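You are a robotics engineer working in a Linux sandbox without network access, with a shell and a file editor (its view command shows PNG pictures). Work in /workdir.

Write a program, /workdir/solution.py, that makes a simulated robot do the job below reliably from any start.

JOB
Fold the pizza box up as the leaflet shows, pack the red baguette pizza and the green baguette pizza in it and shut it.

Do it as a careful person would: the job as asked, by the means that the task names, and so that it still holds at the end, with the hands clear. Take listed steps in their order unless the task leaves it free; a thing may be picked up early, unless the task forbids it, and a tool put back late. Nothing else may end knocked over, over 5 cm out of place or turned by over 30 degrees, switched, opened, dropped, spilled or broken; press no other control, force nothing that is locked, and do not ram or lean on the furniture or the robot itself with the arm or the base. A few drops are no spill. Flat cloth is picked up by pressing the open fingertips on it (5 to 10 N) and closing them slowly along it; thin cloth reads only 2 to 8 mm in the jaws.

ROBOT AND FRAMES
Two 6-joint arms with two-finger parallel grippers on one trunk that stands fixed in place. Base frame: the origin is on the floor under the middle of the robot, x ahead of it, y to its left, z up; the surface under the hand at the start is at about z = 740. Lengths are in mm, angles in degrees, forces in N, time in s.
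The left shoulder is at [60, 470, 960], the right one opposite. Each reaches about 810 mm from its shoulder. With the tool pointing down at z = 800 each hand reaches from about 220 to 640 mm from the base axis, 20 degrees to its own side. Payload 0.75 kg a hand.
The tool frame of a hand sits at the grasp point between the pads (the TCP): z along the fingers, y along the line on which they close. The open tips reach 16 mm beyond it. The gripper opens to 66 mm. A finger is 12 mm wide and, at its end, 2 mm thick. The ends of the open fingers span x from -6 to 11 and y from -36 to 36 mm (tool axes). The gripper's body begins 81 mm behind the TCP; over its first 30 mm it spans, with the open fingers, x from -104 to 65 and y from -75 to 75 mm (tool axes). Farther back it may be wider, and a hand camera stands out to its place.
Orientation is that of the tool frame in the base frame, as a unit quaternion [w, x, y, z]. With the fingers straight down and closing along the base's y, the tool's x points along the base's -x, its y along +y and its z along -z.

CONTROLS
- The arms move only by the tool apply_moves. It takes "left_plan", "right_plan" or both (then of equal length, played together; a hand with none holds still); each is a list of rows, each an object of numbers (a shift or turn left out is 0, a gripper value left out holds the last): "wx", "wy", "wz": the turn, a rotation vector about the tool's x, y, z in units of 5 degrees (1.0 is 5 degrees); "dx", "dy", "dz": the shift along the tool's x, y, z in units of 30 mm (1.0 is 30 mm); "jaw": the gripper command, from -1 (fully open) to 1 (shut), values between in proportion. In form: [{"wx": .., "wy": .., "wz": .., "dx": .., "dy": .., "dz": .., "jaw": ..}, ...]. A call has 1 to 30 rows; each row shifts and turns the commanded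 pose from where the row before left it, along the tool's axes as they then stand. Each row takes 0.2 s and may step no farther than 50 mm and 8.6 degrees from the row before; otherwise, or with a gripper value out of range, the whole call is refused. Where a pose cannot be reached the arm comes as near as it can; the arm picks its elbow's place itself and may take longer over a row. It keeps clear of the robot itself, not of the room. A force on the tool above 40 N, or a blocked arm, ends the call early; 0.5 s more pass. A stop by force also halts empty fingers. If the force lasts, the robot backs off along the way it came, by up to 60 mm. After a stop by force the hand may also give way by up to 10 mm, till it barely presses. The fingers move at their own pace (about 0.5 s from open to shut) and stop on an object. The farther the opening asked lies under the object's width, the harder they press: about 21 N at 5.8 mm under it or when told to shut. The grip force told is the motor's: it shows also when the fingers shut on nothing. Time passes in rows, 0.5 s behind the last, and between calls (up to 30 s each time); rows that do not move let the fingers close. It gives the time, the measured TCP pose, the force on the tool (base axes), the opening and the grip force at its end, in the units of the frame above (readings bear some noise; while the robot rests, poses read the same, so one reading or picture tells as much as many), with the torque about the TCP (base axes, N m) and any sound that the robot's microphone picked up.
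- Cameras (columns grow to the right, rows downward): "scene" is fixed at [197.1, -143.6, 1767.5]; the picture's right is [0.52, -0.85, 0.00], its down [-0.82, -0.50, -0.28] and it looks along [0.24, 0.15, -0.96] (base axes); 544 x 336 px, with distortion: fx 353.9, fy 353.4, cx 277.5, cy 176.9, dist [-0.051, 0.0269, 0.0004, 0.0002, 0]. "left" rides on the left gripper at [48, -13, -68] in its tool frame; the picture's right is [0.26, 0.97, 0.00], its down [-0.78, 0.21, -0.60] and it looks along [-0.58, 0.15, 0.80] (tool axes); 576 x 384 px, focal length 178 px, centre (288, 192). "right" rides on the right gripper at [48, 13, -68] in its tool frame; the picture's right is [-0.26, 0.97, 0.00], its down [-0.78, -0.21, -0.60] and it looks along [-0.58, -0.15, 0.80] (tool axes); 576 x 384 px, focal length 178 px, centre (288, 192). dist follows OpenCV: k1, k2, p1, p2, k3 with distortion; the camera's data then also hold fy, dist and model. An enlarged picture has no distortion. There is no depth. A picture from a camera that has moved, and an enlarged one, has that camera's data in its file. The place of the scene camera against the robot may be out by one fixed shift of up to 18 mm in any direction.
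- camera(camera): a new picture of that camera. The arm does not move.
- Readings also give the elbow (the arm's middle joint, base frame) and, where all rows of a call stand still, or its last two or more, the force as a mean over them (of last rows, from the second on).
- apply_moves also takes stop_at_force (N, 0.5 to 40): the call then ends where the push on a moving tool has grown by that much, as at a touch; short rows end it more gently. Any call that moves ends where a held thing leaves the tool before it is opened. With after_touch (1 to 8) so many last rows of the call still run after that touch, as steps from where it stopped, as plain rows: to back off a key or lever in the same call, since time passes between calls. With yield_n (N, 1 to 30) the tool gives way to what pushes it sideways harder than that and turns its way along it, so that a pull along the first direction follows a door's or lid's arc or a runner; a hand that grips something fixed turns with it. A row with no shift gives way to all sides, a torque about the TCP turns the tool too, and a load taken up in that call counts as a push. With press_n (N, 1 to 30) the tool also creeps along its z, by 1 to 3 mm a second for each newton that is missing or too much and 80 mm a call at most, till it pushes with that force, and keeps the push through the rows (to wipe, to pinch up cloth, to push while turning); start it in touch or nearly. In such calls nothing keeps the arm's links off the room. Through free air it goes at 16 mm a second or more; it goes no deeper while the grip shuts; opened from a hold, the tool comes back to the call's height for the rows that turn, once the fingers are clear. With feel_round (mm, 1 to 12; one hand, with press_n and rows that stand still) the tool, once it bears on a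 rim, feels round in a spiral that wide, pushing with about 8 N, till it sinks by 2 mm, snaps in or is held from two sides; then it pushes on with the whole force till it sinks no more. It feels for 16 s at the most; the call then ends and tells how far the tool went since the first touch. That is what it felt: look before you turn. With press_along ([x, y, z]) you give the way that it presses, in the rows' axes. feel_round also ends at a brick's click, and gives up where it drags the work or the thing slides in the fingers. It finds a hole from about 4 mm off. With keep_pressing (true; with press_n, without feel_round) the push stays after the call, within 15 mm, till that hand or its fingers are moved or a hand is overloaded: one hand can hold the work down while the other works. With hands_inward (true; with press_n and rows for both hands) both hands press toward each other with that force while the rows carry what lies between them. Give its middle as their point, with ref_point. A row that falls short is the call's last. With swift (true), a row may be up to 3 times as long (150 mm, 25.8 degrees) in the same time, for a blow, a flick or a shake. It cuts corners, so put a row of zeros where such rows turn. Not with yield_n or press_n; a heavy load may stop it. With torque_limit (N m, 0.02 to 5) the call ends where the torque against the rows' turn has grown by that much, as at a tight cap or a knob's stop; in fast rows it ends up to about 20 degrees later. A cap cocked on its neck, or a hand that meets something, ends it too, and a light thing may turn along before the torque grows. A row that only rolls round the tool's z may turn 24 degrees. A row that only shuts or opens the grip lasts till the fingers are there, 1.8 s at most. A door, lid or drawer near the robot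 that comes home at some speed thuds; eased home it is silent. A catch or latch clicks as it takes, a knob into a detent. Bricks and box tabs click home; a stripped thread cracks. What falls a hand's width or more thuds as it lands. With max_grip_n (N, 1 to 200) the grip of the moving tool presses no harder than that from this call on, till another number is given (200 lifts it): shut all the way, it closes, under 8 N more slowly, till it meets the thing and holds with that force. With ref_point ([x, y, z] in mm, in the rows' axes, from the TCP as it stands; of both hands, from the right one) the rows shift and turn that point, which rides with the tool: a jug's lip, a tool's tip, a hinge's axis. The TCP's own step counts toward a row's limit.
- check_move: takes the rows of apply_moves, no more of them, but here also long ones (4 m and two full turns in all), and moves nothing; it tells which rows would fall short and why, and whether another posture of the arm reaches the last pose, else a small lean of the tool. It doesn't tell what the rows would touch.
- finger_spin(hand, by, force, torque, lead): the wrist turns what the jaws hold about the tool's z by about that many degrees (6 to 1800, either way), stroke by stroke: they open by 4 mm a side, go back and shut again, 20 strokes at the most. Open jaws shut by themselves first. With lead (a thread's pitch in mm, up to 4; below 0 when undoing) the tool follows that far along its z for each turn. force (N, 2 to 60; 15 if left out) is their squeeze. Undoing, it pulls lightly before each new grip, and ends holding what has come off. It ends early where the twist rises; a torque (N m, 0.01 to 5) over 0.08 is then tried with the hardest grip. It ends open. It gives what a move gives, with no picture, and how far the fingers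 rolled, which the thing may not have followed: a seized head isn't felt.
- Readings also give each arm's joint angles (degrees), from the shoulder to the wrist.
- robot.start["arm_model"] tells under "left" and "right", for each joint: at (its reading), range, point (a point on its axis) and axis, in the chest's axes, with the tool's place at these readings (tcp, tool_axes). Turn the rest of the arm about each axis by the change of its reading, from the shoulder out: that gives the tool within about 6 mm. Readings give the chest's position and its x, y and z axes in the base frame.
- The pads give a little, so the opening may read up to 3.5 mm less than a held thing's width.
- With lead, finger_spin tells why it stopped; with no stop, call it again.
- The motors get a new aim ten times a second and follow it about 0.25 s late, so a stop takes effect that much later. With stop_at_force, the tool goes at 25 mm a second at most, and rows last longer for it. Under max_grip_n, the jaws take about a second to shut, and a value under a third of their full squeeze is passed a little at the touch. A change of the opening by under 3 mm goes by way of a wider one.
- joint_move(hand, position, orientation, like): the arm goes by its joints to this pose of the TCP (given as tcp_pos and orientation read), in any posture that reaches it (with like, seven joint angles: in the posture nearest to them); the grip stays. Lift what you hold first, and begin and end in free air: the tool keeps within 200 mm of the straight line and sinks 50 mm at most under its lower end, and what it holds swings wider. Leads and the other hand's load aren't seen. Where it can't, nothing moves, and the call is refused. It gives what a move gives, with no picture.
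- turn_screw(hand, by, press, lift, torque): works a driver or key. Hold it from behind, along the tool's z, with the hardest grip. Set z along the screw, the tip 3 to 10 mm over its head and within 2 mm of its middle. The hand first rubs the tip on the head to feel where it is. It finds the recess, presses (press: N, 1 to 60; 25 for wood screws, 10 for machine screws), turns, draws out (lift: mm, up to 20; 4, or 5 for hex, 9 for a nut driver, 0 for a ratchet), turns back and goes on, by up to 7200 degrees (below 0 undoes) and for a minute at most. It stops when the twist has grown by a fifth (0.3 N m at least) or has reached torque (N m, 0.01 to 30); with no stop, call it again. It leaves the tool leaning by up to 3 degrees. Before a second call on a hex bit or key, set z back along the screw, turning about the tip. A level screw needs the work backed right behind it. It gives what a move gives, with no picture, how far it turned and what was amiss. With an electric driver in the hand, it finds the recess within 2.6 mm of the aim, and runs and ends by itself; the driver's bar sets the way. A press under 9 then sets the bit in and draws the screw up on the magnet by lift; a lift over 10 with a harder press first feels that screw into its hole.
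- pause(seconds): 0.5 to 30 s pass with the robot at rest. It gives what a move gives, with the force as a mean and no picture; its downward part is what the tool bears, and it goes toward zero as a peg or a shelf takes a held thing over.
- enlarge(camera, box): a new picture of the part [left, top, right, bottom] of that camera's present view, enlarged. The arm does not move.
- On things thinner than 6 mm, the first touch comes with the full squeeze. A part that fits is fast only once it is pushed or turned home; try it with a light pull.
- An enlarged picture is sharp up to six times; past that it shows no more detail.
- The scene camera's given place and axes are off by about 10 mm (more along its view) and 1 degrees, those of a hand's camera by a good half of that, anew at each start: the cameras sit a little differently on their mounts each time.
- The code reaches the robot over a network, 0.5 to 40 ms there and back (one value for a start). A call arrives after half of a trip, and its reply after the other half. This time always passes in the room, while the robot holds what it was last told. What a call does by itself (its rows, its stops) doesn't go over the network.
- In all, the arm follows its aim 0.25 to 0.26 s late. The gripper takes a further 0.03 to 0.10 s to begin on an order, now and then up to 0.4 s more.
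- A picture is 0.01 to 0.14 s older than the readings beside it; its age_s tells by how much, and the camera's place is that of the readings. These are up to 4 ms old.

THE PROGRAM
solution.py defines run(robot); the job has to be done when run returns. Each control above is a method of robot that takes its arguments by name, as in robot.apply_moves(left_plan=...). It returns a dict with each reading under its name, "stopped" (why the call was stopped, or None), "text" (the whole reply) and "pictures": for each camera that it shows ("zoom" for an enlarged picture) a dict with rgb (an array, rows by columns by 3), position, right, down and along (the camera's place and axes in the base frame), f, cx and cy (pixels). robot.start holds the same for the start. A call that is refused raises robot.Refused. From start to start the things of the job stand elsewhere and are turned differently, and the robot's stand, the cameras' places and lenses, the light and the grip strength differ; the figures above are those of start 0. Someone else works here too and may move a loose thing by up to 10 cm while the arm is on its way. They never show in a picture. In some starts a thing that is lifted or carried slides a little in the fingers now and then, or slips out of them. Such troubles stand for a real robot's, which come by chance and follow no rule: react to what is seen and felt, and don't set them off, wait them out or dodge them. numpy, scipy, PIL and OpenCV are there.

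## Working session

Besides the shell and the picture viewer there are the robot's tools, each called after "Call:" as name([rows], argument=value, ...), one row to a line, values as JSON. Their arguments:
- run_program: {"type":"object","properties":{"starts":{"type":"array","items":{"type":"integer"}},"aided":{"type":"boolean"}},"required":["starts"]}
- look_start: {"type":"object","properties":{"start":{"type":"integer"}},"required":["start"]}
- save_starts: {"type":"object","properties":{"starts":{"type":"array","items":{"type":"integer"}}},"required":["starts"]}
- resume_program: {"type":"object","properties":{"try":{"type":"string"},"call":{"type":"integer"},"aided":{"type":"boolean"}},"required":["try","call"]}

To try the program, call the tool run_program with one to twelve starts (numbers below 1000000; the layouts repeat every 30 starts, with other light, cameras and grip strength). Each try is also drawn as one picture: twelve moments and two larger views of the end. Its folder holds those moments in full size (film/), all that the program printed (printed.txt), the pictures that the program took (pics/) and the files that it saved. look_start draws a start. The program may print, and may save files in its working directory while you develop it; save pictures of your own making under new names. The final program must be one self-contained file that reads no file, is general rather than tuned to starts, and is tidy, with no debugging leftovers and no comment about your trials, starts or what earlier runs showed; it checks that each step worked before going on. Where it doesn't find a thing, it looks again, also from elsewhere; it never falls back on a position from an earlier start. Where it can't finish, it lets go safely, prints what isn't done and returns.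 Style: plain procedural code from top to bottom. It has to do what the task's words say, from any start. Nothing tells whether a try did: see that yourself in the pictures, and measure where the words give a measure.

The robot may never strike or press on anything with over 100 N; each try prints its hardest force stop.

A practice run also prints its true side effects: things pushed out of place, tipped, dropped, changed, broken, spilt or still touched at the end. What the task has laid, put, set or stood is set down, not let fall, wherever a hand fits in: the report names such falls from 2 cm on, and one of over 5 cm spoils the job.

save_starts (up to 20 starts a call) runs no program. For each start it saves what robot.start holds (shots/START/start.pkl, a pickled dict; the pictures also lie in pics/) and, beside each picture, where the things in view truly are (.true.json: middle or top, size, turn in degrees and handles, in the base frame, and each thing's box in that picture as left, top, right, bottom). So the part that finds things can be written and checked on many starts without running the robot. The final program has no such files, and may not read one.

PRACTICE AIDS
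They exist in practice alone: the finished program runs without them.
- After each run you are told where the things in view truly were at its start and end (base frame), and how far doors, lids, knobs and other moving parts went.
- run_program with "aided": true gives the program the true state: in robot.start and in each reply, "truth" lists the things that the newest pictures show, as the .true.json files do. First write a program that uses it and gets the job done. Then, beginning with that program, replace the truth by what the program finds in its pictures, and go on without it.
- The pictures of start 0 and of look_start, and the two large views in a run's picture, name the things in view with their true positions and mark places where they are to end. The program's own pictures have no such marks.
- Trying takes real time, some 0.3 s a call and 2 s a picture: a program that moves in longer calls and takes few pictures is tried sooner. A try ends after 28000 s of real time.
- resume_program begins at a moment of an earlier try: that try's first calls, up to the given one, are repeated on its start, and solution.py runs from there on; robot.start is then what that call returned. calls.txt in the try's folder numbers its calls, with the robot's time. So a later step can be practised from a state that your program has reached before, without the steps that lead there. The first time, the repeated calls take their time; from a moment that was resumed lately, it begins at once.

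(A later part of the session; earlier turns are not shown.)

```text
start 55: the program ran to its end; ended at 2064 s after 998 calls; force stops 0; side effects: none; picture: runs/091_start55/film.png
truly, at the start (base frame, mm): pizza box middle [361.0, 79.0, 741.0], turned -14.0 degrees; red baguette pizza middle [549.0, -278.0, 761.0], turned 53.0 degrees; pizza box inside top [361.0, 81.0, 743.0], turned -14.0 degrees; green baguette pizza middle [506.0, -330.0, 761.0], turned 48.0 degrees; pizza box front wall middle [331.0, -41.0, 741.0], turned to -0.0 degrees (shut 90.0, open 0.0); pizza box left side middle [246.0, 107.0, 741.0], turned to 0.0 degrees (shut 90.0, open 0.0); pizza box wall top middle [324.0, -70.0, 741.0], turned to -0.0 degrees (shut 90.0, open 0.0); pizza box right side middle [475.0, 51.0, 741.0], turned to 0.0 degrees (shut 90.0, open 0.0); pizza box left front ear middle [217.0, -12.0, 741.0], turned to -0.0 degrees (shut 90.0, open 0.0); pizza box inner wall middle [317.0, -98.0, 741.0], turned to -0.0 degrees (shut 90.0, open 0.0); pizza box right front ear middle [446.0, -68.0, 741.0], turned to -0.0 degrees (shut 90.0, open 0.0); pizza box back wall middle [390.0, 199.0, 741.0], turned to -0.0 degrees (shut 90.0, open 0.0); pizza box left back ear middle [275.0, 226.0, 741.0], turned to 0.0 degrees (shut 90.0, open 0.0); pizza box right back ear middle [504.0, 170.0, 741.0], turned to 0.0 degrees (shut 90.0, open 0.0); red napkin middle [336.0, -552.0, 757.0], its own corners [[353.0, -622.0, 741.0], [434.0, -527.0, 764.0], [373.0, -428.0, 741.0], [258.0, -562.0, 741.0]], 34% lying open; pizza box lid middle [418.0, 313.0, 741.0], turned to 0.0 degrees (shut 90.0, open 0.0)
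truly, at the end (base frame, mm): pizza box middle [417.0, 59.0, 741.0], turned -11.0 degrees; red baguette pizza middle [549.0, -278.0, 761.0], turned 53.0 degrees; pizza box inside top [418.0, 60.0, 743.0], turned -11.0 degrees; green baguette pizza middle [506.0, -330.0, 761.0], turned 48.0 degrees; pizza box lid flap middle [469.0, 311.0, 929.0], turned to 60.9 degrees (shut 90.0, open 0.0); pizza box left lid wing middle [369.0, 261.0, 858.0], turned to 88.2 degrees (shut 90.0, open 0.0); pizza box lid middle [457.0, 256.0, 841.0], turned to 7.8 degrees (shut 90.0, open 0.0); red napkin middle [336.0, -552.0, 757.0], its own corners [[353.0, -622.0, 741.0], [434.0, -527.0, 764.0], [373.0, -428.0, 741.0], [258.0, -562.0, 741.0]], 34% lying open; pizza box right lid wing middle [540.0, 226.0, 858.0], turned to 90.8 degrees (shut 90.0, open 0.0); brown pot lid middle [391.0, 502.0, 747.0], turned 90.0 degrees; blue pot lid middle [486.0, 502.0, 747.0], turned 90.0 degrees; serving board middle [527.0, -304.0, 746.0], turned 50.0 degrees; brown pot lid middle [391.0, 590.0, 747.0], turned 90.0 degrees; pizza box left back ear middle [375.0, 162.0, 768.0], turned to 90.0 degrees (shut 90.0, open 0.0); red pot lid middle [486.0, 590.0, 747.0], turned 90.0 degrees; pizza box back wall middle [441.0, 174.0, 758.0], turned to 38.8 degrees (shut 90.0, open 0.0)
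truly, parts that move: pizza box front wall turns from 90 (shut) to 0 (open) degrees: -0 at the start, -0.3 to 90.7 on the way, 89.5 at the end; pizza box left side turns from 90 (shut) to 0 (open) degrees: 0 at the start, 0 to 153.6 on the way, 89.8 at the end; pizza box wall top turns from 90 (shut) to 0 (open) degrees: -0 at the start, -0.5 to 98 on the way, 89.5 at the end; pizza box right side turns from 90 (shut) to 0 (open) degrees: 0 at the start, 0 to 150 on the way, 89.4 at the end; pizza box left front ear turns from 90 (shut) to 0 (open) degrees: -0 at the start, -47.5 to 156.5 on the way, 89.6 at the end; pizza box inner wall turns from 90 (shut) to 0 (open) degrees: -0 at the start, -0.1 to 109.2 on the way, 89.7 at the end; pizza box right front ear turns from 90 (shut) to 0 (open) degrees: -0 at the start, -36.7 to 150.8 on the way, 89.6 at the end; pizza box back wall turns from 90 (shut) to 0 (open) degrees: -0 at the start, -0.5 to 90.5 on the way, 38.8 at the end
EXC Trouble('the pizzas do not lie in the box') [('pack_pizzas', 2080), ('until', 604)]
END 2708s cpu 521 sim 2064.2 calls 998

start 56: the program ran to its end; ended at 1620 s after 836 calls; force stops 0; side effects: none; picture: runs/091_start56/film.png
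truly, at the start (base frame, mm): pizza box middle [356.0, 86.0, 741.0], turned 18.0 degrees; red baguette pizza middle [513.0, -254.0, 761.0], turned -77.0 degrees; pizza box inside top [355.0, 88.0, 743.0], turned 18.0 degrees; green baguette pizza middle [501.0, -187.0, 761.0], turned -82.0 degrees; pizza box back wall middle [317.0, 203.0, 741.0], turned to -0.0 degrees (shut 90.0, open 0.0); pizza box left side middle [243.0, 49.0, 741.0], turned to -0.0 degrees (shut 90.0, open 0.0); pizza box right side middle [468.0, 123.0, 741.0], turned to -0.0 degrees (shut 90.0, open 0.0); pizza box left back ear middle [205.0, 165.0, 741.0], turned to 0.0 degrees (shut 90.0, open 0.0); pizza box front wall middle [394.0, -31.0, 741.0], turned to -0.0 degrees (shut 90.0, open 0.0); pizza box right back ear middle [429.0, 239.0, 741.0], turned to 0.0 degrees (shut 90.0, open 0.0); pizza box wall top middle [404.0, -59.0, 741.0], turned to -0.0 degrees (shut 90.0, open 0.0); pizza box left front ear middle [282.0, -68.0, 741.0], turned to -0.0 degrees (shut 90.0, open 0.0); pizza box right front ear middle [506.0, 7.0, 741.0], turned to -0.0 degrees (shut 90.0, open 0.0); pizza box inner wall middle [413.0, -87.0, 741.0], turned to -0.0 degrees (shut 90.0, open 0.0); pizza box lid middle [279.0, 315.0, 741.0], turned to -0.0 degrees (shut 90.0, open 0.0); pizza box left lid wing middle [176.0, 284.0, 741.0], turned to 0.0 degrees (shut 90.0, open 0.0)
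truly, at the end (base frame, mm): pizza box middle [387.0, 80.0, 741.0], turned -3.0 degrees; red napkin middle [336.0, -502.0, 757.0], its own corners [[353.0, -572.0, 741.0], [434.0, -477.0, 764.0], [373.0, -379.0, 741.0], [257.0, -512.0, 741.0]], 34% lying open; brown pot lid middle [391.0, 552.0, 747.0], turned 90.0 degrees; brown pot lid middle [391.0, 640.0, 747.0], turned 90.0 degrees; blue pot lid middle [486.0, 552.0, 747.0], turned 90.0 degrees; red pot lid middle [486.0, 640.0, 747.0], turned 90.0 degrees; yoghurt maker middle [379.0, 830.0, 761.0], turned -90.0 degrees; serving board middle [507.0, -220.0, 746.0], turned -80.0 degrees; yellow dish cloth middle [564.0, -503.0, 754.0], its own corners [[664.0, -504.0, 751.0], [613.0, -465.0, 741.0], [461.0, -477.0, 741.0], [583.0, -617.0, 742.0]], 37% lying open; timer knob middle [576.0, 630.0, 749.0], turned -20.0 degrees; pizza box left back ear middle [330.0, 177.0, 768.0], turned to 89.5 degrees (shut 90.0, open 0.0)
truly, parts that move: pizza box back wall turns from 90 (shut) to 0 (open) degrees: -0 at the start, -0.7 to 90.5 on the way, 87.7 at the end; pizza box left side turns from 90 (shut) to 0 (open) degrees: -0 at the start, -0 to 159.7 on the way, 90.1 at the end; pizza box right side turns from 90 (shut) to 0 (open) degrees: -0 at the start, -0 to 154.1 on the way, 89.7 at the end; pizza box left back ear turns from 90 (shut) to 0 (open) degrees: 0 at the start, -69.5 to 158.4 on the way, 89.5 at the end; pizza box front wall turns from 90 (shut) to 0 (open) degrees: -0 at the start, -0.5 to 90.5 on the way, 89.5 at the end; pizza box right back ear turns from 90 (shut) to 0 (open) degrees: 0 at the start, -48.1 to 164 on the way, 89.5 at the end; pizza box wall top turns from 90 (shut) to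 0 (open) degrees: -0 at the start, -0.6 to 97.7 on the way, 90 at the end; pizza box left front ear turns from 90 (shut) to 0 (open) degrees: -0 at the start, -69.1 to 152.3 on the way, 89.6 at the end
DONE
END 1883s cpu 165 sim 1620.0 calls 836

start 57: the program ran to its end; ended at 1766 s after 930 calls; force stops 1, the hardest at 40 N; side effects: none; picture: runs/091_start57/film.png
truly, at the start (base frame, mm): pizza box middle [476.0, 216.0, 741.0], turned -18.0 degrees; red baguette pizza middle [379.0, -83.0, 761.0], turned 105.0 degrees; pizza box inside top [477.0, 217.0, 743.0], turned -18.0 degrees; green baguette pizza middle [393.0, -150.0, 761.0], turned 100.0 degrees; pizza box left side middle [364.0, 252.0, 741.0], turned to 0.0 degrees (shut 90.0, open 0.0); pizza box left front ear middle [327.0, 135.0, 741.0], turned to -0.0 degrees (shut 90.0, open 0.0); pizza box front wall middle [439.0, 98.0, 741.0], turned to -0.0 degrees (shut 90.0, open 0.0); pizza box wall top middle [430.0, 70.0, 741.0], turned to -0.0 degrees (shut 90.0, open 0.0); pizza box inner wall middle [421.0, 42.0, 741.0], turned to -0.0 degrees (shut 90.0, open 0.0); pizza box left back ear middle [402.0, 368.0, 741.0], turned to 0.0 degrees (shut 90.0, open 0.0); pizza box back wall middle [514.0, 333.0, 741.0], turned to -0.0 degrees (shut 90.0, open 0.0); serving board middle [386.0, -116.0, 746.0], turned 102.0 degrees; pizza box right side middle [589.0, 179.0, 741.0], turned to 0.0 degrees (shut 90.0, open 0.0); pizza box right front ear middle [551.0, 63.0, 741.0], turned to -0.0 degrees (shut 90.0, open 0.0); pizza box right back ear middle [626.0, 296.0, 741.0], turned to 0.0 degrees (shut 90.0, open 0.0); pizza box left lid wing middle [448.0,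 482.0, 741.0], turned to 0.0 degrees (shut 90.0, open 0.0)
truly, at the end (base frame, mm): pizza box middle [395.0, 109.0, 741.0], turned -10.0 degrees; red napkin middle [386.0, -352.0, 757.0], its own corners [[403.0, -422.0, 741.0], [484.0, -327.0, 764.0], [423.0, -229.0, 741.0], [307.0, -362.0, 741.0]], 34% lying open; brown pot lid middle [441.0, 702.0, 747.0], turned 90.0 degrees; brown pot lid middle [441.0, 790.0, 747.0], turned 90.0 degrees; serving board middle [386.0, -121.0, 746.0], turned 100.0 degrees; blue pot lid middle [536.0, 702.0, 747.0], turned 90.0 degrees; pizza box left back ear middle [351.0, 212.0, 768.0], turned to 89.5 degrees (shut 90.0, open 0.0); yellow dish cloth middle [614.0, -353.0, 754.0], its own corners [[714.0, -354.0, 751.0], [663.0, -315.0, 741.0], [511.0, -327.0, 741.0], [633.0, -467.0, 742.0]], 37% lying open; pizza box back wall middle [413.0, 205.0, 768.0], turned to 87.7 degrees (shut 90.0, open 0.0); red pot lid middle [536.0, 790.0, 747.0], turned 90.0 degrees
truly, parts that move: pizza box left side turns from 90 (shut) to 0 (open) degrees: 0 at the start, 0 to 158.1 on the way, 90.1 at the end; pizza box left front ear turns from 90 (shut) to 0 (open) degrees: -0 at the start, -63.5 to 158 on the way, 89.6 at the end; pizza box front wall turns from 90 (shut) to 0 (open) degrees: -0 at the start, -0.3 to 90.6 on the way, 89.5 at the end; pizza box wall top turns from 90 (shut) to 0 (open) degrees: -0 at the start, -0.5 to 97.4 on the way, 89.7 at the end; pizza box inner wall turns from 90 (shut) to 0 (open) degrees: -0 at the start, -0.1 to 109.8 on the way, 89.6 at the end; pizza box left back ear turns from 90 (shut) to 0 (open) degrees: 0 at the start, -63.8 to 159.3 on the way, 89.5 at the end; pizza box back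 wall turns from 90 (shut) to 0 (open) degrees: -0 at the start, -2.3 to 90.5 on the way, 87.7 at the end; pizza box right side turns from 90 (shut) to 0 (open) degrees: 0 at the start, 0 to 161.9 on the way, 89.8 at the end
DONE
END 2038s cpu 206 sim 1766.0 calls 930

start 58: the program ran to its end; ended at 1738 s after 890 calls; force stops 0; side effects: none; picture: runs/091_start58/film.png
truly, at the start (base frame, mm): pizza box middle [427.0, 247.0, 741.0], turned -8.0 degrees; red baguette pizza middle [406.0, -94.0, 761.0], turned 95.0 degrees; pizza box inside top [428.0, 248.0, 743.0], turned -8.0 degrees; green baguette pizza middle [408.0, -162.0, 761.0], turned 90.0 degrees; serving board middle [407.0, -128.0, 746.0], turned 92.0 degrees; pizza box left side middle [310.0, 262.0, 741.0], turned to 0.0 degrees (shut 90.0, open 0.0); pizza box left front ear middle [294.0, 141.0, 741.0], turned to -0.0 degrees (shut 90.0, open 0.0); pizza box front wall middle [411.0, 125.0, 741.0], turned to -0.0 degrees (shut 90.0, open 0.0); pizza box wall top middle [407.0, 95.0, 741.0], turned to -0.0 degrees (shut 90.0, open 0.0); pizza box inner wall middle [403.0, 66.0, 741.0], turned to -0.0 degrees (shut 90.0, open 0.0); pizza box left back ear middle [327.0, 384.0, 741.0], turned to 0.0 degrees (shut 90.0, open 0.0); pizza box back wall middle [444.0, 369.0, 741.0], turned to -0.0 degrees (shut 90.0, open 0.0); red napkin middle [386.0, -352.0, 757.0], its own corners [[403.0, -422.0, 741.0], [484.0, -327.0, 764.0], [423.0, -228.0, 741.0], [308.0, -362.0, 741.0]], 34% lying open; pizza box right side middle [545.0, 231.0, 741.0], turned to 0.0 degrees (shut 90.0, open 0.0); pizza box right front ear middle [528.0, 110.0, 741.0], turned to -0.0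 degrees (shut 90.0, open 0.0); pizza box right back ear middle [561.0, 353.0, 741.0], turned to 0.0 degrees (shut 90.0, open 0.0)
truly, at the end (base frame, mm): pizza box middle [400.0, 105.0, 741.0], turned -10.0 degrees; red baguette pizza middle [368.0, 117.0, 752.0], turned -9.0 degrees; pizza box inside top [400.0, 106.0, 743.0], turned -10.0 degrees; red napkin middle [386.0, -352.0, 757.0], its own corners [[403.0, -422.0, 741.0], [484.0, -327.0, 764.0], [423.0, -228.0, 741.0], [308.0, -362.0, 741.0]], 34% lying open; brown pot lid middle [441.0, 702.0, 747.0], turned 90.0 degrees; brown pot lid middle [441.0, 790.0, 747.0], turned 90.0 degrees; blue pot lid middle [536.0, 702.0, 747.0], turned 90.0 degrees; serving board middle [407.0, -128.0, 746.0], turned 92.0 degrees; red pot lid middle [536.0, 790.0, 747.0], turned 90.0 degrees; yellow dish cloth middle [615.0, -353.0, 754.0], its own corners [[714.0, -354.0, 751.0], [663.0, -315.0, 741.0], [511.0, -327.0, 741.0], [634.0, -466.0, 742.0]], 37% lying open
truly, parts that move: pizza box left side turns from 90 (shut) to 0 (open) degrees: 0 at the start, 0 to 150.6 on the way, 89.6 at the end; pizza box left front ear turns from 90 (shut) to 0 (open) degrees: -0 at the start, -37.3 to 159.8 on the way, 89.6 at the end; pizza box front wall turns from 90 (shut) to 0 (open) degrees: -0 at the start, -0.2 to 90.8 on the way, 89.5 at the end; pizza box wall top turns from 90 (shut) to 0 (open) degrees: -0 at the start, -0.5 to 98 on the way, 89.1 at the end; pizza box inner wall turns from 90 (shut) to 0 (open) degrees: -0 at the start, -0.1 to 109.3 on the way, 90.1 at the end; pizza box left back ear turns from 90 (shut) to 0 (open) degrees: 0 at the start, -37.7 to 160.5 on the way, 89.5 at the end; pizza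 box back wall turns from 90 (shut) to 0 (open) degrees: -0 at the start, -0.6 to 90.6 on the way, 87.7 at the end; pizza box right side turns from 90 (shut) to 0 (open) degrees: 0 at the start, 0 to 153.5 on the way, 89.6 at the end
DONE
END 1928s cpu 189 sim 1738.3 calls 890

start 59: the program ran to its end; ended at 1606 s after 867 calls; force stops 1, the hardest at 40 N; side effects: none; picture: runs/091_start59/film.png
truly, at the start (base frame, mm): pizza box middle [426.0, 96.0, 741.0], turned -13.0 degrees; red baguette pizza middle [553.0, -252.0, 761.0], turned 75.0 degrees; pizza box inside top [426.0, 97.0, 743.0], turned -13.0 degrees; green baguette pizza middle [532.0, -316.0, 761.0], turned 70.0 degrees; pizza box left side middle [311.0, 122.0, 741.0], turned to 0.0 degrees (shut 90.0, open 0.0); pizza box left front ear middle [284.0, 2.0, 741.0], turned to -0.0 degrees (shut 90.0, open 0.0); pizza box front wall middle [399.0, -25.0, 741.0], turned to -0.0 degrees (shut 90.0, open 0.0); pizza box wall top middle [392.0, -54.0, 741.0], turned to -0.0 degrees (shut 90.0, open 0.0); pizza box inner wall middle [386.0, -82.0, 741.0], turned to -0.0 degrees (shut 90.0, open 0.0); pizza box left back ear middle [338.0, 241.0, 741.0], turned to 0.0 degrees (shut 90.0, open 0.0); pizza box back wall middle [453.0, 216.0, 741.0], turned to -0.0 degrees (shut 90.0, open 0.0); pizza box right side middle [541.0, 70.0, 741.0], turned to 0.0 degrees (shut 90.0, open 0.0); pizza box right front ear middle [514.0, -50.0, 741.0], turned to -0.0 degrees (shut 90.0, open 0.0); pizza box right back ear middle [568.0, 189.0, 741.0], turned to 0.0 degrees (shut 90.0, open 0.0); serving board middle [543.0, -284.0, 746.0], turned 72.0 degrees; pizza box left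 lid wing middle [375.0, 358.0, 741.0], turned to 0.0 degrees (shut 90.0, open 0.0)
truly, at the end (base frame, mm): pizza box middle [383.0, 85.0, 741.0], turned 0.0 degrees; pizza box inside top [383.0, 86.0, 743.0], turned 0.0 degrees; red napkin middle [386.0, -502.0, 757.0], its own corners [[403.0, -572.0, 741.0], [484.0, -477.0, 764.0], [423.0, -378.0, 741.0], [308.0, -512.0, 741.0]], 34% lying open; brown pot lid middle [441.0, 552.0, 747.0], turned 90.0 degrees; brown pot lid middle [441.0, 640.0, 747.0], turned 90.0 degrees; blue pot lid middle [536.0, 552.0, 747.0], turned 90.0 degrees; red pot lid middle [536.0, 640.0, 747.0], turned 90.0 degrees; serving board middle [543.0, -284.0, 746.0], turned 72.0 degrees; yoghurt maker middle [429.0, 830.0, 761.0], turned -90.0 degrees; pizza box left back ear middle [320.0, 178.0, 768.0], turned to 89.5 degrees (shut 90.0, open 0.0); yellow dish cloth middle [615.0, -503.0, 754.0], its own corners [[714.0, -504.0, 751.0], [663.0, -465.0, 741.0], [512.0, -477.0, 741.0], [634.0, -616.0, 742.0]], 37% lying open; pizza box back wall middle [382.0, 182.0, 768.0], turned to 87.7 degrees (shut 90.0, open 0.0); timer knob middle [626.0, 630.0, 749.0], turned -20.0 degrees
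truly, parts that move: pizza box left side turns from 90 (shut) to 0 (open) degrees: 0 at the start, 0 to 148 on the way, 89.7 at the end; pizza box left front ear turns from 90 (shut) to 0 (open) degrees: -0 at the start, -27.8 to 150.3 on the way, 89.6 at the end; pizza box front wall turns from 90 (shut) to 0 (open) degrees: -0 at the start, -0.3 to 90.5 on the way, 89.5 at the end; pizza box wall top turns from 90 (shut) to 0 (open) degrees: -0 at the start, -0.7 to 97.2 on the way, 89.5 at the end; pizza box inner wall turns from 90 (shut) to 0 (open) degrees: -0 at the start, -0.1 to 106.3 on the way, 89.7 at the end; pizza box left back ear turns from 90 (shut) to 0 (open) degrees: 0 at the start, -27.8 to 153.8 on the way, 89.5 at the end; pizza box back wall turns from 90 (shut) to 0 (open) degrees: -0 at the start, -1.6 to 90.5 on the way, 87.7 at the end; pizza box right side turns from 90 (shut) to 0 (open) degrees: 0 at the start, 0 to 150.9 on the way, 89.6 at the end
DONE
END 1743s cpu 132 sim 1606.2 calls 867

start 31: the program ran to its end; ended at 1758 s after 923 calls; force stops 1, the hardest at 40 N; side effects: none; picture: runs/091_start31/film.png
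truly, at the start (base frame, mm): pizza box middle [397.0, 144.0, 741.0], turned -18.0 degrees; red baguette pizza middle [487.0, -152.0, 761.0], turned 91.0 degrees; pizza box inside top [398.0, 145.0, 743.0], turned -18.0 degrees; green baguette pizza middle [485.0, -220.0, 761.0], turned 86.0 degrees; pizza box inner wall middle [340.0, -29.0, 741.0], turned to -0.0 degrees (shut 90.0, open 0.0); pizza box wall top middle [349.0, -2.0, 741.0], turned to -0.0 degrees (shut 90.0, open 0.0); serving board middle [486.0, -186.0, 746.0], turned 88.0 degrees; pizza box front wall middle [358.0, 27.0, 741.0], turned to -0.0 degrees (shut 90.0, open 0.0); pizza box right front ear middle [470.0, -10.0, 741.0], turned to -0.0 degrees (shut 90.0, open 0.0); pizza box left front ear middle [247.0, 65.0, 741.0], turned to -0.0 degrees (shut 90.0, open 0.0); pizza box left side middle [285.0, 181.0, 741.0], turned to 0.0 degrees (shut 90.0, open 0.0); red napkin middle [336.0, -402.0, 757.0], its own corners [[353.0, -472.0, 741.0], [434.0, -377.0, 764.0], [373.0, -279.0, 741.0], [257.0, -412.0, 741.0]], 34% lying open; pizza box left back ear middle [324.0, 297.0, 741.0], turned to 0.0 degrees (shut 90.0, open 0.0); pizza box right side middle [509.0, 106.0, 741.0], turned to 0.0 degrees (shut 90.0, open 0.0); pizza box back wall middle [436.0, 261.0, 741.0], turned to -0.0 degrees (shut 90.0, open 0.0); yellow dish cloth middle [564.0, -403.0, 754.0], its own corners [[664.0, -404.0, 751.0], [613.0, -365.0, 741.0], [461.0, -377.0, 741.0], [583.0, -517.0, 742.0]], 37% lying open
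truly, at the end (base frame, mm): pizza box middle [400.0, 84.0, 741.0], turned 11.0 degrees; red napkin middle [336.0, -402.0, 757.0], its own corners [[353.0, -472.0, 741.0], [434.0, -377.0, 764.0], [373.0, -279.0, 741.0], [257.0, -412.0, 741.0]], 34% lying open; brown pot lid middle [391.0, 652.0, 747.0], turned 90.0 degrees; brown pot lid middle [391.0, 740.0, 747.0], turned 90.0 degrees; blue pot lid middle [486.0, 652.0, 747.0], turned 90.0 degrees; yellow dish cloth middle [564.0, -403.0, 754.0], its own corners [[664.0, -404.0, 751.0], [613.0, -365.0, 741.0], [461.0, -377.0, 741.0], [583.0, -517.0, 742.0]], 37% lying open; red pot lid middle [486.0, 740.0, 747.0], turned 90.0 degrees; serving board middle [486.0, -186.0, 746.0], turned 88.0 degrees; timer knob middle [576.0, 730.0, 749.0], turned -20.0 degrees; pizza box back wall middle [382.0, 180.0, 768.0], turned to 87.8 degrees (shut 90.0, open 0.0); pizza box left back ear middle [322.0, 164.0, 768.0], turned to 90.0 degrees (shut 90.0, open 0.0)
truly, parts that move: pizza box inner wall turns from 90 (shut) to 0 (open) degrees: -0 at the start, -0.1 to 109.3 on the way, 89.9 at the end; pizza box wall top turns from 90 (shut) to 0 (open) degrees: -0 at the start, -0.4 to 97.2 on the way, 89.3 at the end; pizza box front wall turns from 90 (shut) to 0 (open) degrees: -0 at the start, -0.6 to 90.6 on the way, 89.5 at the end; pizza box right front ear turns from 90 (shut) to 0 (open) degrees: -0 at the start, -56.2 to 144.4 on the way, 89.6 at the end; pizza box left front ear turns from 90 (shut) to 0 (open) degrees: -0 at the start, -56.3 to 161.1 on the way, 89.6 at the end; pizza box left side turns from 90 (shut) to 0 (open) degrees: 0 at the start, 0 to 155.7 on the way, 90.5 at the end; pizza box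 left back ear turns from 90 (shut) to 0 (open) degrees: 0 at the start, -56.6 to 170.2 on the way, 90 at the end; pizza box right side turns from 90 (shut) to 0 (open) degrees: 0 at the start, 0 to 156.5 on the way, 89.7 at the end
DONE
END 2034s cpu 176 sim 1758.0 calls 923

start 32: the program ran to its end; ended at 1770 s after 915 calls; force stops 0; side effects: none; picture: runs/091_start32/film.png
truly, at the start (base frame, mm): pizza box middle [354.0, 122.0, 741.0], turned -10.0 degrees; red baguette pizza middle [568.0, -178.0, 761.0], turned -81.0 degrees; pizza box inside top [354.0, 123.0, 743.0], turned -10.0 degrees; green baguette pizza middle [561.0, -110.0, 761.0], turned -86.0 degrees; pizza box back wall middle [374.0, 243.0, 741.0], turned to -0.0 degrees (shut 90.0, open 0.0); pizza box right back ear middle [491.0, 222.0, 741.0], turned to 0.0 degrees (shut 90.0, open 0.0); pizza box right side middle [470.0, 102.0, 741.0], turned to 0.0 degrees (shut 90.0, open 0.0); pizza box lid middle [394.0, 359.0, 741.0], turned to 0.0 degrees (shut 90.0, open 0.0); pizza box right lid wing middle [501.0, 345.0, 741.0], turned to 0.0 degrees (shut 90.0, open 0.0); pizza box left back ear middle [258.0, 262.0, 741.0], turned to 0.0 degrees (shut 90.0, open 0.0); pizza box left side middle [237.0, 142.0, 741.0], turned to 0.0 degrees (shut 90.0, open 0.0); pizza box inner wall middle [323.0, -58.0, 741.0], turned to -0.0 degrees (shut 90.0, open 0.0); pizza box wall top middle [328.0, -29.0, 741.0], turned to -0.0 degrees (shut 90.0, open 0.0); pizza box front wall middle [333.0, 0.0, 741.0], turned to -0.0 degrees (shut 90.0, open 0.0); pizza box right front ear middle [449.0, -19.0, 741.0], turned to -0.0 degrees (shut 90.0, open 0.0); pizza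 box left lid wing middle [289.0, 381.0, 741.0], turned to 0.0 degrees (shut 90.0, open 0.0)
truly, at the end (base frame, mm): pizza box middle [387.0, 90.0, 741.0], turned 0.0 degrees; pizza box inside top [387.0, 92.0, 743.0], turned 0.0 degrees; red napkin middle [336.0, -402.0, 757.0], its own corners [[353.0, -472.0, 741.0], [434.0, -377.0, 764.0], [373.0, -279.0, 741.0], [257.0, -412.0, 741.0]], 34% lying open; brown pot lid middle [391.0, 652.0, 747.0], turned 90.0 degrees; brown pot lid middle [391.0, 740.0, 747.0], turned 90.0 degrees; blue pot lid middle [486.0, 652.0, 747.0], turned 90.0 degrees; yellow dish cloth middle [564.0, -403.0, 754.0], its own corners [[664.0, -404.0, 751.0], [613.0, -365.0, 741.0], [461.0, -377.0, 741.0], [583.0, -517.0, 742.0]], 37% lying open; pizza box left back ear middle [324.0, 183.0, 768.0], turned to 89.5 degrees (shut 90.0, open 0.0); pizza box back wall middle [387.0, 188.0, 768.0], turned to 87.7 degrees (shut 90.0, open 0.0); timer knob middle [576.0, 730.0, 749.0], turned -20.0 degrees
truly, parts that move: pizza box back wall turns from 90 (shut) to 0 (open) degrees: -0 at the start, -1.5 to 90.5 on the way, 87.7 at the end; pizza box right back ear turns from 90 (shut) to 0 (open) degrees: 0 at the start, -42.3 to 159.3 on the way, 89.5 at the end; pizza box right side turns from 90 (shut) to 0 (open) degrees: 0 at the start, 0 to 152.2 on the way, 89.6 at the end; pizza box lid turns from 90 (shut) to 0 (open) degrees: 0 at the start, -1.1 to 94.2 on the way, 94.2 at the end; pizza box right lid wing turns from 90 (shut) to 0 (open) degrees: 0 at the start, 0 to 164.4 on the way, 90.7 at the end; pizza box left back ear turns from 90 (shut) to 0 (open) degrees: 0 at the start, -23.5 to 158.2 on the way, 89.5 at the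 end; pizza box left side turns from 90 (shut) to 0 (open) degrees: 0 at the start, 0 to 146.2 on the way, 89.6 at the end; pizza box inner wall turns from 90 (shut) to 0 (open) degrees: -0 at the start, -0.1 to 109.3 on the way, 89.2 at the end
DONE
END 2027s cpu 208 sim 1770.3 calls 915

start 33: the program ran to its end; ended at 1822 s after 943 calls; force stops 0; side effects: none; picture: runs/091_start33/film.png
truly, at the start (base frame, mm): pizza box middle [385.0, 139.0, 741.0], turned 23.0 degrees; red baguette pizza middle [452.0, -131.0, 761.0], turned 92.0 degrees; pizza box inside top [385.0, 140.0, 743.0], turned 23.0 degrees; green baguette pizza middle [450.0, -199.0, 761.0], turned 87.0 degrees; pizza box left side middle [277.0, 92.0, 741.0], turned to 0.0 degrees (shut 90.0, open 0.0); pizza box back wall middle [336.0, 252.0, 741.0], turned to -0.0 degrees (shut 90.0, open 0.0); pizza box left back ear middle [228.0, 204.0, 741.0], turned to 0.0 degrees (shut 90.0, open 0.0); pizza box front wall middle [434.0, 26.0, 741.0], turned to -0.0 degrees (shut 90.0, open 0.0); pizza box left front ear middle [326.0, -21.0, 741.0], turned to -0.0 degrees (shut 90.0, open 0.0); pizza box right side middle [494.0, 186.0, 741.0], turned to 0.0 degrees (shut 90.0, open 0.0); pizza box wall top middle [446.0, -2.0, 741.0], turned to -0.0 degrees (shut 90.0, open 0.0); pizza box right back ear middle [445.0, 298.0, 741.0], turned to 0.0 degrees (shut 90.0, open 0.0); pizza box inner wall middle [458.0, -29.0, 741.0], turned to -0.0 degrees (shut 90.0, open 0.0); serving board middle [451.0, -165.0, 746.0], turned 89.0 degrees; pizza box right front ear middle [542.0, 73.0, 741.0], turned to -0.0 degrees (shut 90.0, open 0.0); pizza box lid middle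 [290.0, 360.0, 741.0], turned to 0.0 degrees (shut 90.0, open 0.0)
truly, at the end (base frame, mm): pizza box middle [391.0, 101.0, 741.0], turned 0.0 degrees; red baguette pizza middle [420.0, 99.0, 752.0], turned -180.0 degrees; pizza box inside top [391.0, 103.0, 743.0], turned 0.0 degrees; green baguette pizza middle [361.0, 100.0, 752.0], turned -2.0 degrees; red napkin middle [336.0, -402.0, 757.0], its own corners [[353.0, -472.0, 741.0], [434.0, -377.0, 764.0], [373.0, -279.0, 741.0], [257.0, -412.0, 741.0]], 34% lying open; brown pot lid middle [391.0, 652.0, 747.0], turned 90.0 degrees; blue pot lid middle [486.0, 652.0, 747.0], turned 90.0 degrees; pizza box back wall middle [390.0, 199.0, 768.0], turned to 88.0 degrees (shut 90.0, open 0.0); yellow dish cloth middle [564.0, -403.0, 754.0], its own corners [[664.0, -404.0, 751.0], [613.0, -365.0, 741.0], [461.0, -377.0, 741.0], [583.0, -517.0, 742.0]], 37% lying open; brown pot lid middle [391.0, 740.0, 747.0], turned 90.0 degrees; serving board middle [451.0, -166.0, 746.0], turned 89.0 degrees; pizza box right back ear middle [453.0, 195.0, 768.0], turned to 89.5 degrees (shut 90.0, open 0.0); red pot lid middle [486.0, 740.0, 747.0], turned 90.0 degrees; pizza box left lid wing middle [303.0, 105.0, 771.0], turned to 88.1 degrees (shut 90.0, open 0.0); pizza box lid middle [391.0, 108.0, 791.0], turned to 93.9 degrees (shut 90.0, open 0.0); pizza box left side middle [299.0, 101.0, 768.0], turned to 89.6 degrees (shut 90.0, open 0.0)
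truly, parts that move: pizza box left side turns from 90 (shut) to 0 (open) degrees: 0 at the start, 0 to 147.3 on the way, 89.6 at the end; pizza box back wall turns from 90 (shut) to 0 (open) degrees: -0 at the start, -2.2 to 90.5 on the way, 88 at the end; pizza box left back ear turns from 90 (shut) to 0 (open) degrees: 0 at the start, -26.8 to 156 on the way, 89.5 at the end; pizza box front wall turns from 90 (shut) to 0 (open) degrees: -0 at the start, -0.3 to 90.6 on the way, 89.5 at the end; pizza box left front ear turns from 90 (shut) to 0 (open) degrees: -0 at the start, -26.4 to 157.9 on the way, 89.6 at the end; pizza box right side turns from 90 (shut) to 0 (open) degrees: 0 at the start, 0 to 151.5 on the way, 89.7 at the end; pizza box wall top turns from 90 (shut) to 0 (open) degrees: -0 at the start, -0.2 to 97.5 on the way, 88.9 at the end; pizza box right back ear turns from 90 (shut) to 0 (open) degrees: 0 at the start, -39.4 to 160.5 on the way, 89.5 at the end
DONE
END 2139s cpu 228 sim 1821.8 calls 943

start 35: the program ran to its end; ended at 1566 s after 836 calls; force stops 0; side effects: none; picture: runs/091_start35/film.png
truly, at the start (base frame, mm): pizza box middle [336.0, -21.0, 741.0], turned -2.0 degrees; red baguette pizza middle [342.0, -296.0, 761.0], turned 105.0 degrees; pizza box inside top [336.0, -19.0, 743.0], turned -2.0 degrees; green baguette pizza middle [356.0, -362.0, 761.0], turned 100.0 degrees; pizza box back wall middle [341.0, 102.0, 741.0], turned to -0.0 degrees (shut 90.0, open 0.0); pizza box right side middle [454.0, -26.0, 741.0], turned to 0.0 degrees (shut 90.0, open 0.0); pizza box left side middle [218.0, -17.0, 741.0], turned to 0.0 degrees (shut 90.0, open 0.0); pizza box right back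 ear middle [459.0, 97.0, 741.0], turned to 0.0 degrees (shut 90.0, open 0.0); serving board middle [349.0, -329.0, 746.0], turned 102.0 degrees; pizza box front wall middle [332.0, -144.0, 741.0], turned to -0.0 degrees (shut 90.0, open 0.0); pizza box left back ear middle [223.0, 106.0, 741.0], turned to 0.0 degrees (shut 90.0, open 0.0); pizza box right front ear middle [449.0, -148.0, 741.0], turned to -0.0 degrees (shut 90.0, open 0.0); pizza box wall top middle [330.0, -174.0, 741.0], turned to -0.0 degrees (shut 90.0, open 0.0); pizza box left front ear middle [214.0, -139.0, 741.0], turned to -0.0 degrees (shut 90.0, open 0.0); pizza box inner wall middle [329.0, -203.0, 741.0], turned to -0.0 degrees (shut 90.0, open 0.0); pizza box lid middle [345.0, 220.0, 741.0], turned to 0.0 degrees (shut 90.0, open 0.0)
truly, at the end (base frame, mm): pizza box middle [403.0, 51.0, 741.0], turned 2.0 degrees; pizza box inside top [403.0, 53.0, 743.0], turned 2.0 degrees; serving board middle [349.0, -329.0, 746.0], turned 102.0 degrees; brown pot lid middle [391.0, 502.0, 747.0], turned 90.0 degrees; red napkin middle [336.0, -552.0, 757.0], its own corners [[353.0, -622.0, 741.0], [434.0, -527.0, 764.0], [373.0, -429.0, 741.0], [257.0, -562.0, 741.0]], 34% lying open; brown pot lid middle [391.0, 590.0, 747.0], turned 90.0 degrees; blue pot lid middle [486.0, 502.0, 747.0], turned 90.0 degrees; red pot lid middle [486.0, 590.0, 747.0], turned 90.0 degrees; pizza box left back ear middle [338.0, 142.0, 768.0], turned to 89.5 degrees (shut 90.0, open 0.0); pizza box back wall middle [399.0, 149.0, 768.0], turned to 87.7 degrees (shut 90.0, open 0.0); timer knob middle [576.0, 580.0, 749.0], turned -20.0 degrees; yellow dish cloth middle [564.0, -553.0, 754.0], its own corners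 [[664.0, -554.0, 751.0], [613.0, -515.0, 741.0], [461.0, -527.0, 741.0], [583.0, -667.0, 742.0]], 37% lying open; yoghurt maker middle [379.0, 780.0, 761.0], turned -90.0 degrees; pizza box right back ear middle [462.0, 148.0, 768.0], turned to 89.5 degrees (shut 90.0, open 0.0); pizza box wall top middle [407.0, -42.0, 794.0], turned to 91.0 degrees (shut 90.0, open 0.0); pizza box front wall middle [408.0, -45.0, 768.0], turned to 89.5 degrees (shut 90.0, open 0.0)
truly, parts that move: pizza box back wall turns from 90 (shut) to 0 (open) degrees: -0 at the start, -1 to 90.6 on the way, 87.7 at the end; pizza box right side turns from 90 (shut) to 0 (open) degrees: 0 at the start, 0 to 149.8 on the way, 89.6 at the end; pizza box left side turns from 90 (shut) to 0 (open) degrees: 0 at the start, 0 to 161 on the way, 90.4 at the end; pizza box right back ear turns from 90 (shut) to 0 (open) degrees: 0 at the start, -33.5 to 160 on the way, 89.5 at the end; pizza box front wall turns from 90 (shut) to 0 (open) degrees: -0 at the start, -0.2 to 90.5 on the way, 89.5 at the end; pizza box left back ear turns from 90 (shut) to 0 (open) degrees: 0 at the start, -73.7 to 162.8 on the way, 89.5 at the end; pizza box right front ear turns from 90 (shut) to 0 (open) degrees: -0 at the start, -33.1 to 143.8 on the way, 89.6 at the end; pizza box wall top turns from 90 (shut) to 0 (open) degrees: -0 at the start, -0.1 to 97.2 on the way, 91 at the end
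DONE
END 1807s cpu 140 sim 1566.1 calls 836
```

```bash
cd /workdir; mkdir -p w/bak091; cp w/{core,model,sight,steps,job,dev}.py w/bak091/; for s in 54 55; do echo == $s; awk '/^PIZZAS/{p=1} p' runs/091_start$s/log.txt | grep -v "^TRUE\|^check\|^{" | cut -c1-210 | sed 's/np.float64//g' | head -${N:-48}; done
```

```text
== 54
PIZZAS {} {'green': '520,-211,108', 'red': '496,-147,113'} [('red', '493,-144,761', '62,-236,21', 113), ('gre', '516,-208,761', '85,-300,21', 108)]
BEGIN 789 pack red
  r down 77,-233,16 e 1,3,1 f -1,0,3 o 62,0 
  r grip 79,-234,16 e -1,4,2 f -1,-1,5 o 42,12 
  r set -32,12,6 e 1,0,0 f -3,-4,4 o 42,12 
  r set -32,12,6 e 1,0,0 f 1,2,10 o 42,12 
c789 pack red r-2 433,92,0 q88  !nbe:90/85
   z 754.0 m0.54 []
PIZZAS {} {'green': '520,-211,108', 'red': '397,87,0'} [('red', '398,90,752', '-35,-2,12', 178), ('gre', '517,-207,761', '83,-299,21', 108)]
BEGIN 815 pack red
  l down -34,-2,4 e 0,-1,1 f -1,1,1 o 62,0 
  l grip -34,-2,3 e 1,-1,3 f 0,0,4 o 42,12 
  l set -38,1,3 e 4,-3,2 f -3,4,5 o 42,12 
  l set -37,0,3 e 3,-3,2 f -1,2,7 o 42,12 
the box has been moved
c815 pack red l-2 436,91,0 q90  !nbe:90/85 fbe:92/85
   z 744.0 m0.52 []
PIZZAS {} {'green': '520,-211,108', 'red': '397,84,0'} [('red', '396,91,752', '-40,0,12', 179), ('gre', '517,-207,761', '80,-298,21', 108)]
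BEGIN 848 pack red
  l down -37,3,7 e -1,-1,-1 f 0,-1,2 o 62,0 
  l grip -38,4,5 e 1,-2,1 f 0,0,3 o 42,12 
  l set 30,7,5 e 1,-1,0 f -2,0,6 o 42,12 
  l set 30,7,4 e 1,-1,1 f 0,0,10 o 42,12 
c848 pack red l-2 437,91,0 q89  !fbe:92/85
   z 745.0 m0.57 []
PIZZAS {} {'green': '520,-211,108', 'red': '463,90,0'} [('red', '464,95,752', '27,4,12', -180), ('gre', '517,-207,761', '80,-298,21', 108)]
BEGIN 874 pack red
  l down 31,6,5 e -1,-2,1 f 0,0,1 o 62,0 
  l grip 30,7,3 e 0,-3,3 f 1,0,4 o 41,12 
  l set 29,5,3 e 1,-1,2 f 0,1,2 o 41,11 
  l set 28,5,3 e 2,-1,3 f -1,1,7 o 41,12 
the box has been moved
c874 pack red l-2 440,91,0 q90  !fbe:92/85
   z 744.0 m0.57 []
PIZZAS {} {'green': '520,-211,108', 'red': '469,83,0'} [('red', '465,93,752', '25,2,12', -180), ('gre', '517,-207,761', '77,-298,21', 108)]
BEGIN 903 pack red
  l down 27,2,6 e 0,-1,0 f 0,-1,1 o 62,0 
  l grip 26,3,3 e 1,-2,3 f -2,0,4 o 42,12 
  l set 30,6,3 e 1,-1,0 f 0,0,6 o 42,12 
  l set 30,7,3 e 1,-1,0 f -2,2,6 o 41,12 
c903 pack red l-2 443,91,0 q89  !fbe:92/85
   z 746.0 m0.51 []
PIZZAS {} {'green': '520,-211,108', 'red': '469,90,0'} [('red', '470,96,752', '27,5,12', -180), ('gre', '517,-207,761', '73,-298,21', 108)]
BEGIN 929 pack red
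  l down 30,7,6 e -1,-2,0 f -1,1,0 o 62,0 
  l grip 30,7,5 e -1,-3,1 f 1,1,3 o 42,12 
  l set 29,8,5 e 2,-1,0 f -1,0,4 o 42,12 
  l set 29,8,5 e 2,-1,0 f 0,1,8 o 42,12 
== 55
PIZZAS {} {'red': '294,498,114', 'green': '505,-339,45'} [('red', '549,-278,761', '192,-296,21', 53), ('gre', '506,-330,761', '161,-356,21', 48)]
BEGIN 827 pack red
   TEXT left hand out of reach, approached as far as the arm can: row 3 (row 3: the arm would meet the robot's body; short by 16
the arm stopped: it fell short
c827 pack red l-1 422,52,-12 q93 
   z None m0.54 []
PIZZAS {} {'red': '294,498,114', 'green': '505,-339,45'} [('red', '549,-278,761', '193,-296,21', 53), ('gre', '506,-330,761', '161,-356,21', 48)]
BEGIN 844 pack red
   TEXT left hand out of reach, approached as far as the arm can: row 3 (row 3: the arm would meet the robot's body; short by 16
the arm stopped: it fell short
c844 pack red l-2 422,52,-12 q93 
   z None m0.53 []
PIZZAS {} {'red': '294,498,114', 'green': '505,-339,45'} [('red', '549,-278,761', '193,-296,21', 53), ('gre', '506,-330,761', '161,-356,21', 48)]
BEGIN 861 pack red
   TEXT left hand out of reach, approached as far as the arm can: row 3 (row 3: the arm would meet the robot's body; short by 15
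the arm stopped: it fell short
c861 pack red l-2 422,52,-12 q93 
   z None m0.54 []
PIZZAS {} {'red': '294,498,114', 'green': '505,-339,45'} [('red', '549,-278,761', '193,-296,21', 53), ('gre', '506,-330,761', '161,-356,21', 48)]
BEGIN 878 pack red
   TEXT left hand out of reach, approached as far as the arm can: row 3 (row 3: the arm would meet the robot's body; short by 15
the arm stopped: it fell short
c878 pack red l-2 422,52,-12 q93 
   z None m0.54 []
PIZZAS {} {'red': '294,498,114', 'green': '505,-339,45'} [('red', '549,-278,761', '193,-296,21', 53), ('gre', '506,-330,761', '161,-356,21', 48)]
BEGIN 895 pack red
   TEXT left hand out of reach, approached as far as the arm can: row 3 (row 3: the arm would meet the robot's body; short by 17
the arm stopped: it fell short
c895 pack red l-2 422,52,-12 q94 
   z None m0.54 []
PIZZAS {} {'red': '294,498,114', 'green': '505,-339,45'} [('red', '549,-278,761', '193,-296,21', 53), ('gre', '506,-330,761', '161,-356,21', 48)]
BEGIN 912 pack red
   TEXT left hand out of reach, approached as far as the arm can: row 3 (row 3: the arm would meet the robot's body; short by 5.
the arm stopped: it fell short
c912 pack red l-2 422,52,-12 q93 
   z None m0.55 []
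PIZZAS {} {'red': '294,498,114', 'green': '505,-339,45'} [('red', '549,-278,761', '193,-296,21', 53), ('gre', '506,-330,761', '161,-356,21', 48)]
BEGIN 929 pack red
   TEXT left hand out of reach, approached as far as the arm can: row 3 (row 3: the arm would meet the robot's body; short by 15
the arm stopped: it fell short
c929 pack red l-2 422,52,-12 q93 
   z None m0.54 []
PIZZAS {} {'red': '294,498,114', 'green': '502,-336,45'} [('red', '549,-278,761', '193,-296,21', 53), ('gre', '506,-330,761', '161,-356,21', 48)]
BEGIN 946 pack red
   TEXT left hand out of reach, approached as far as the arm can: row 3 (row 3: the arm would meet the robot's body; short by 15
the arm stopped: it fell short
c946 pack red l-2 422,52,-12 q93 
   z None m0.53 []
```

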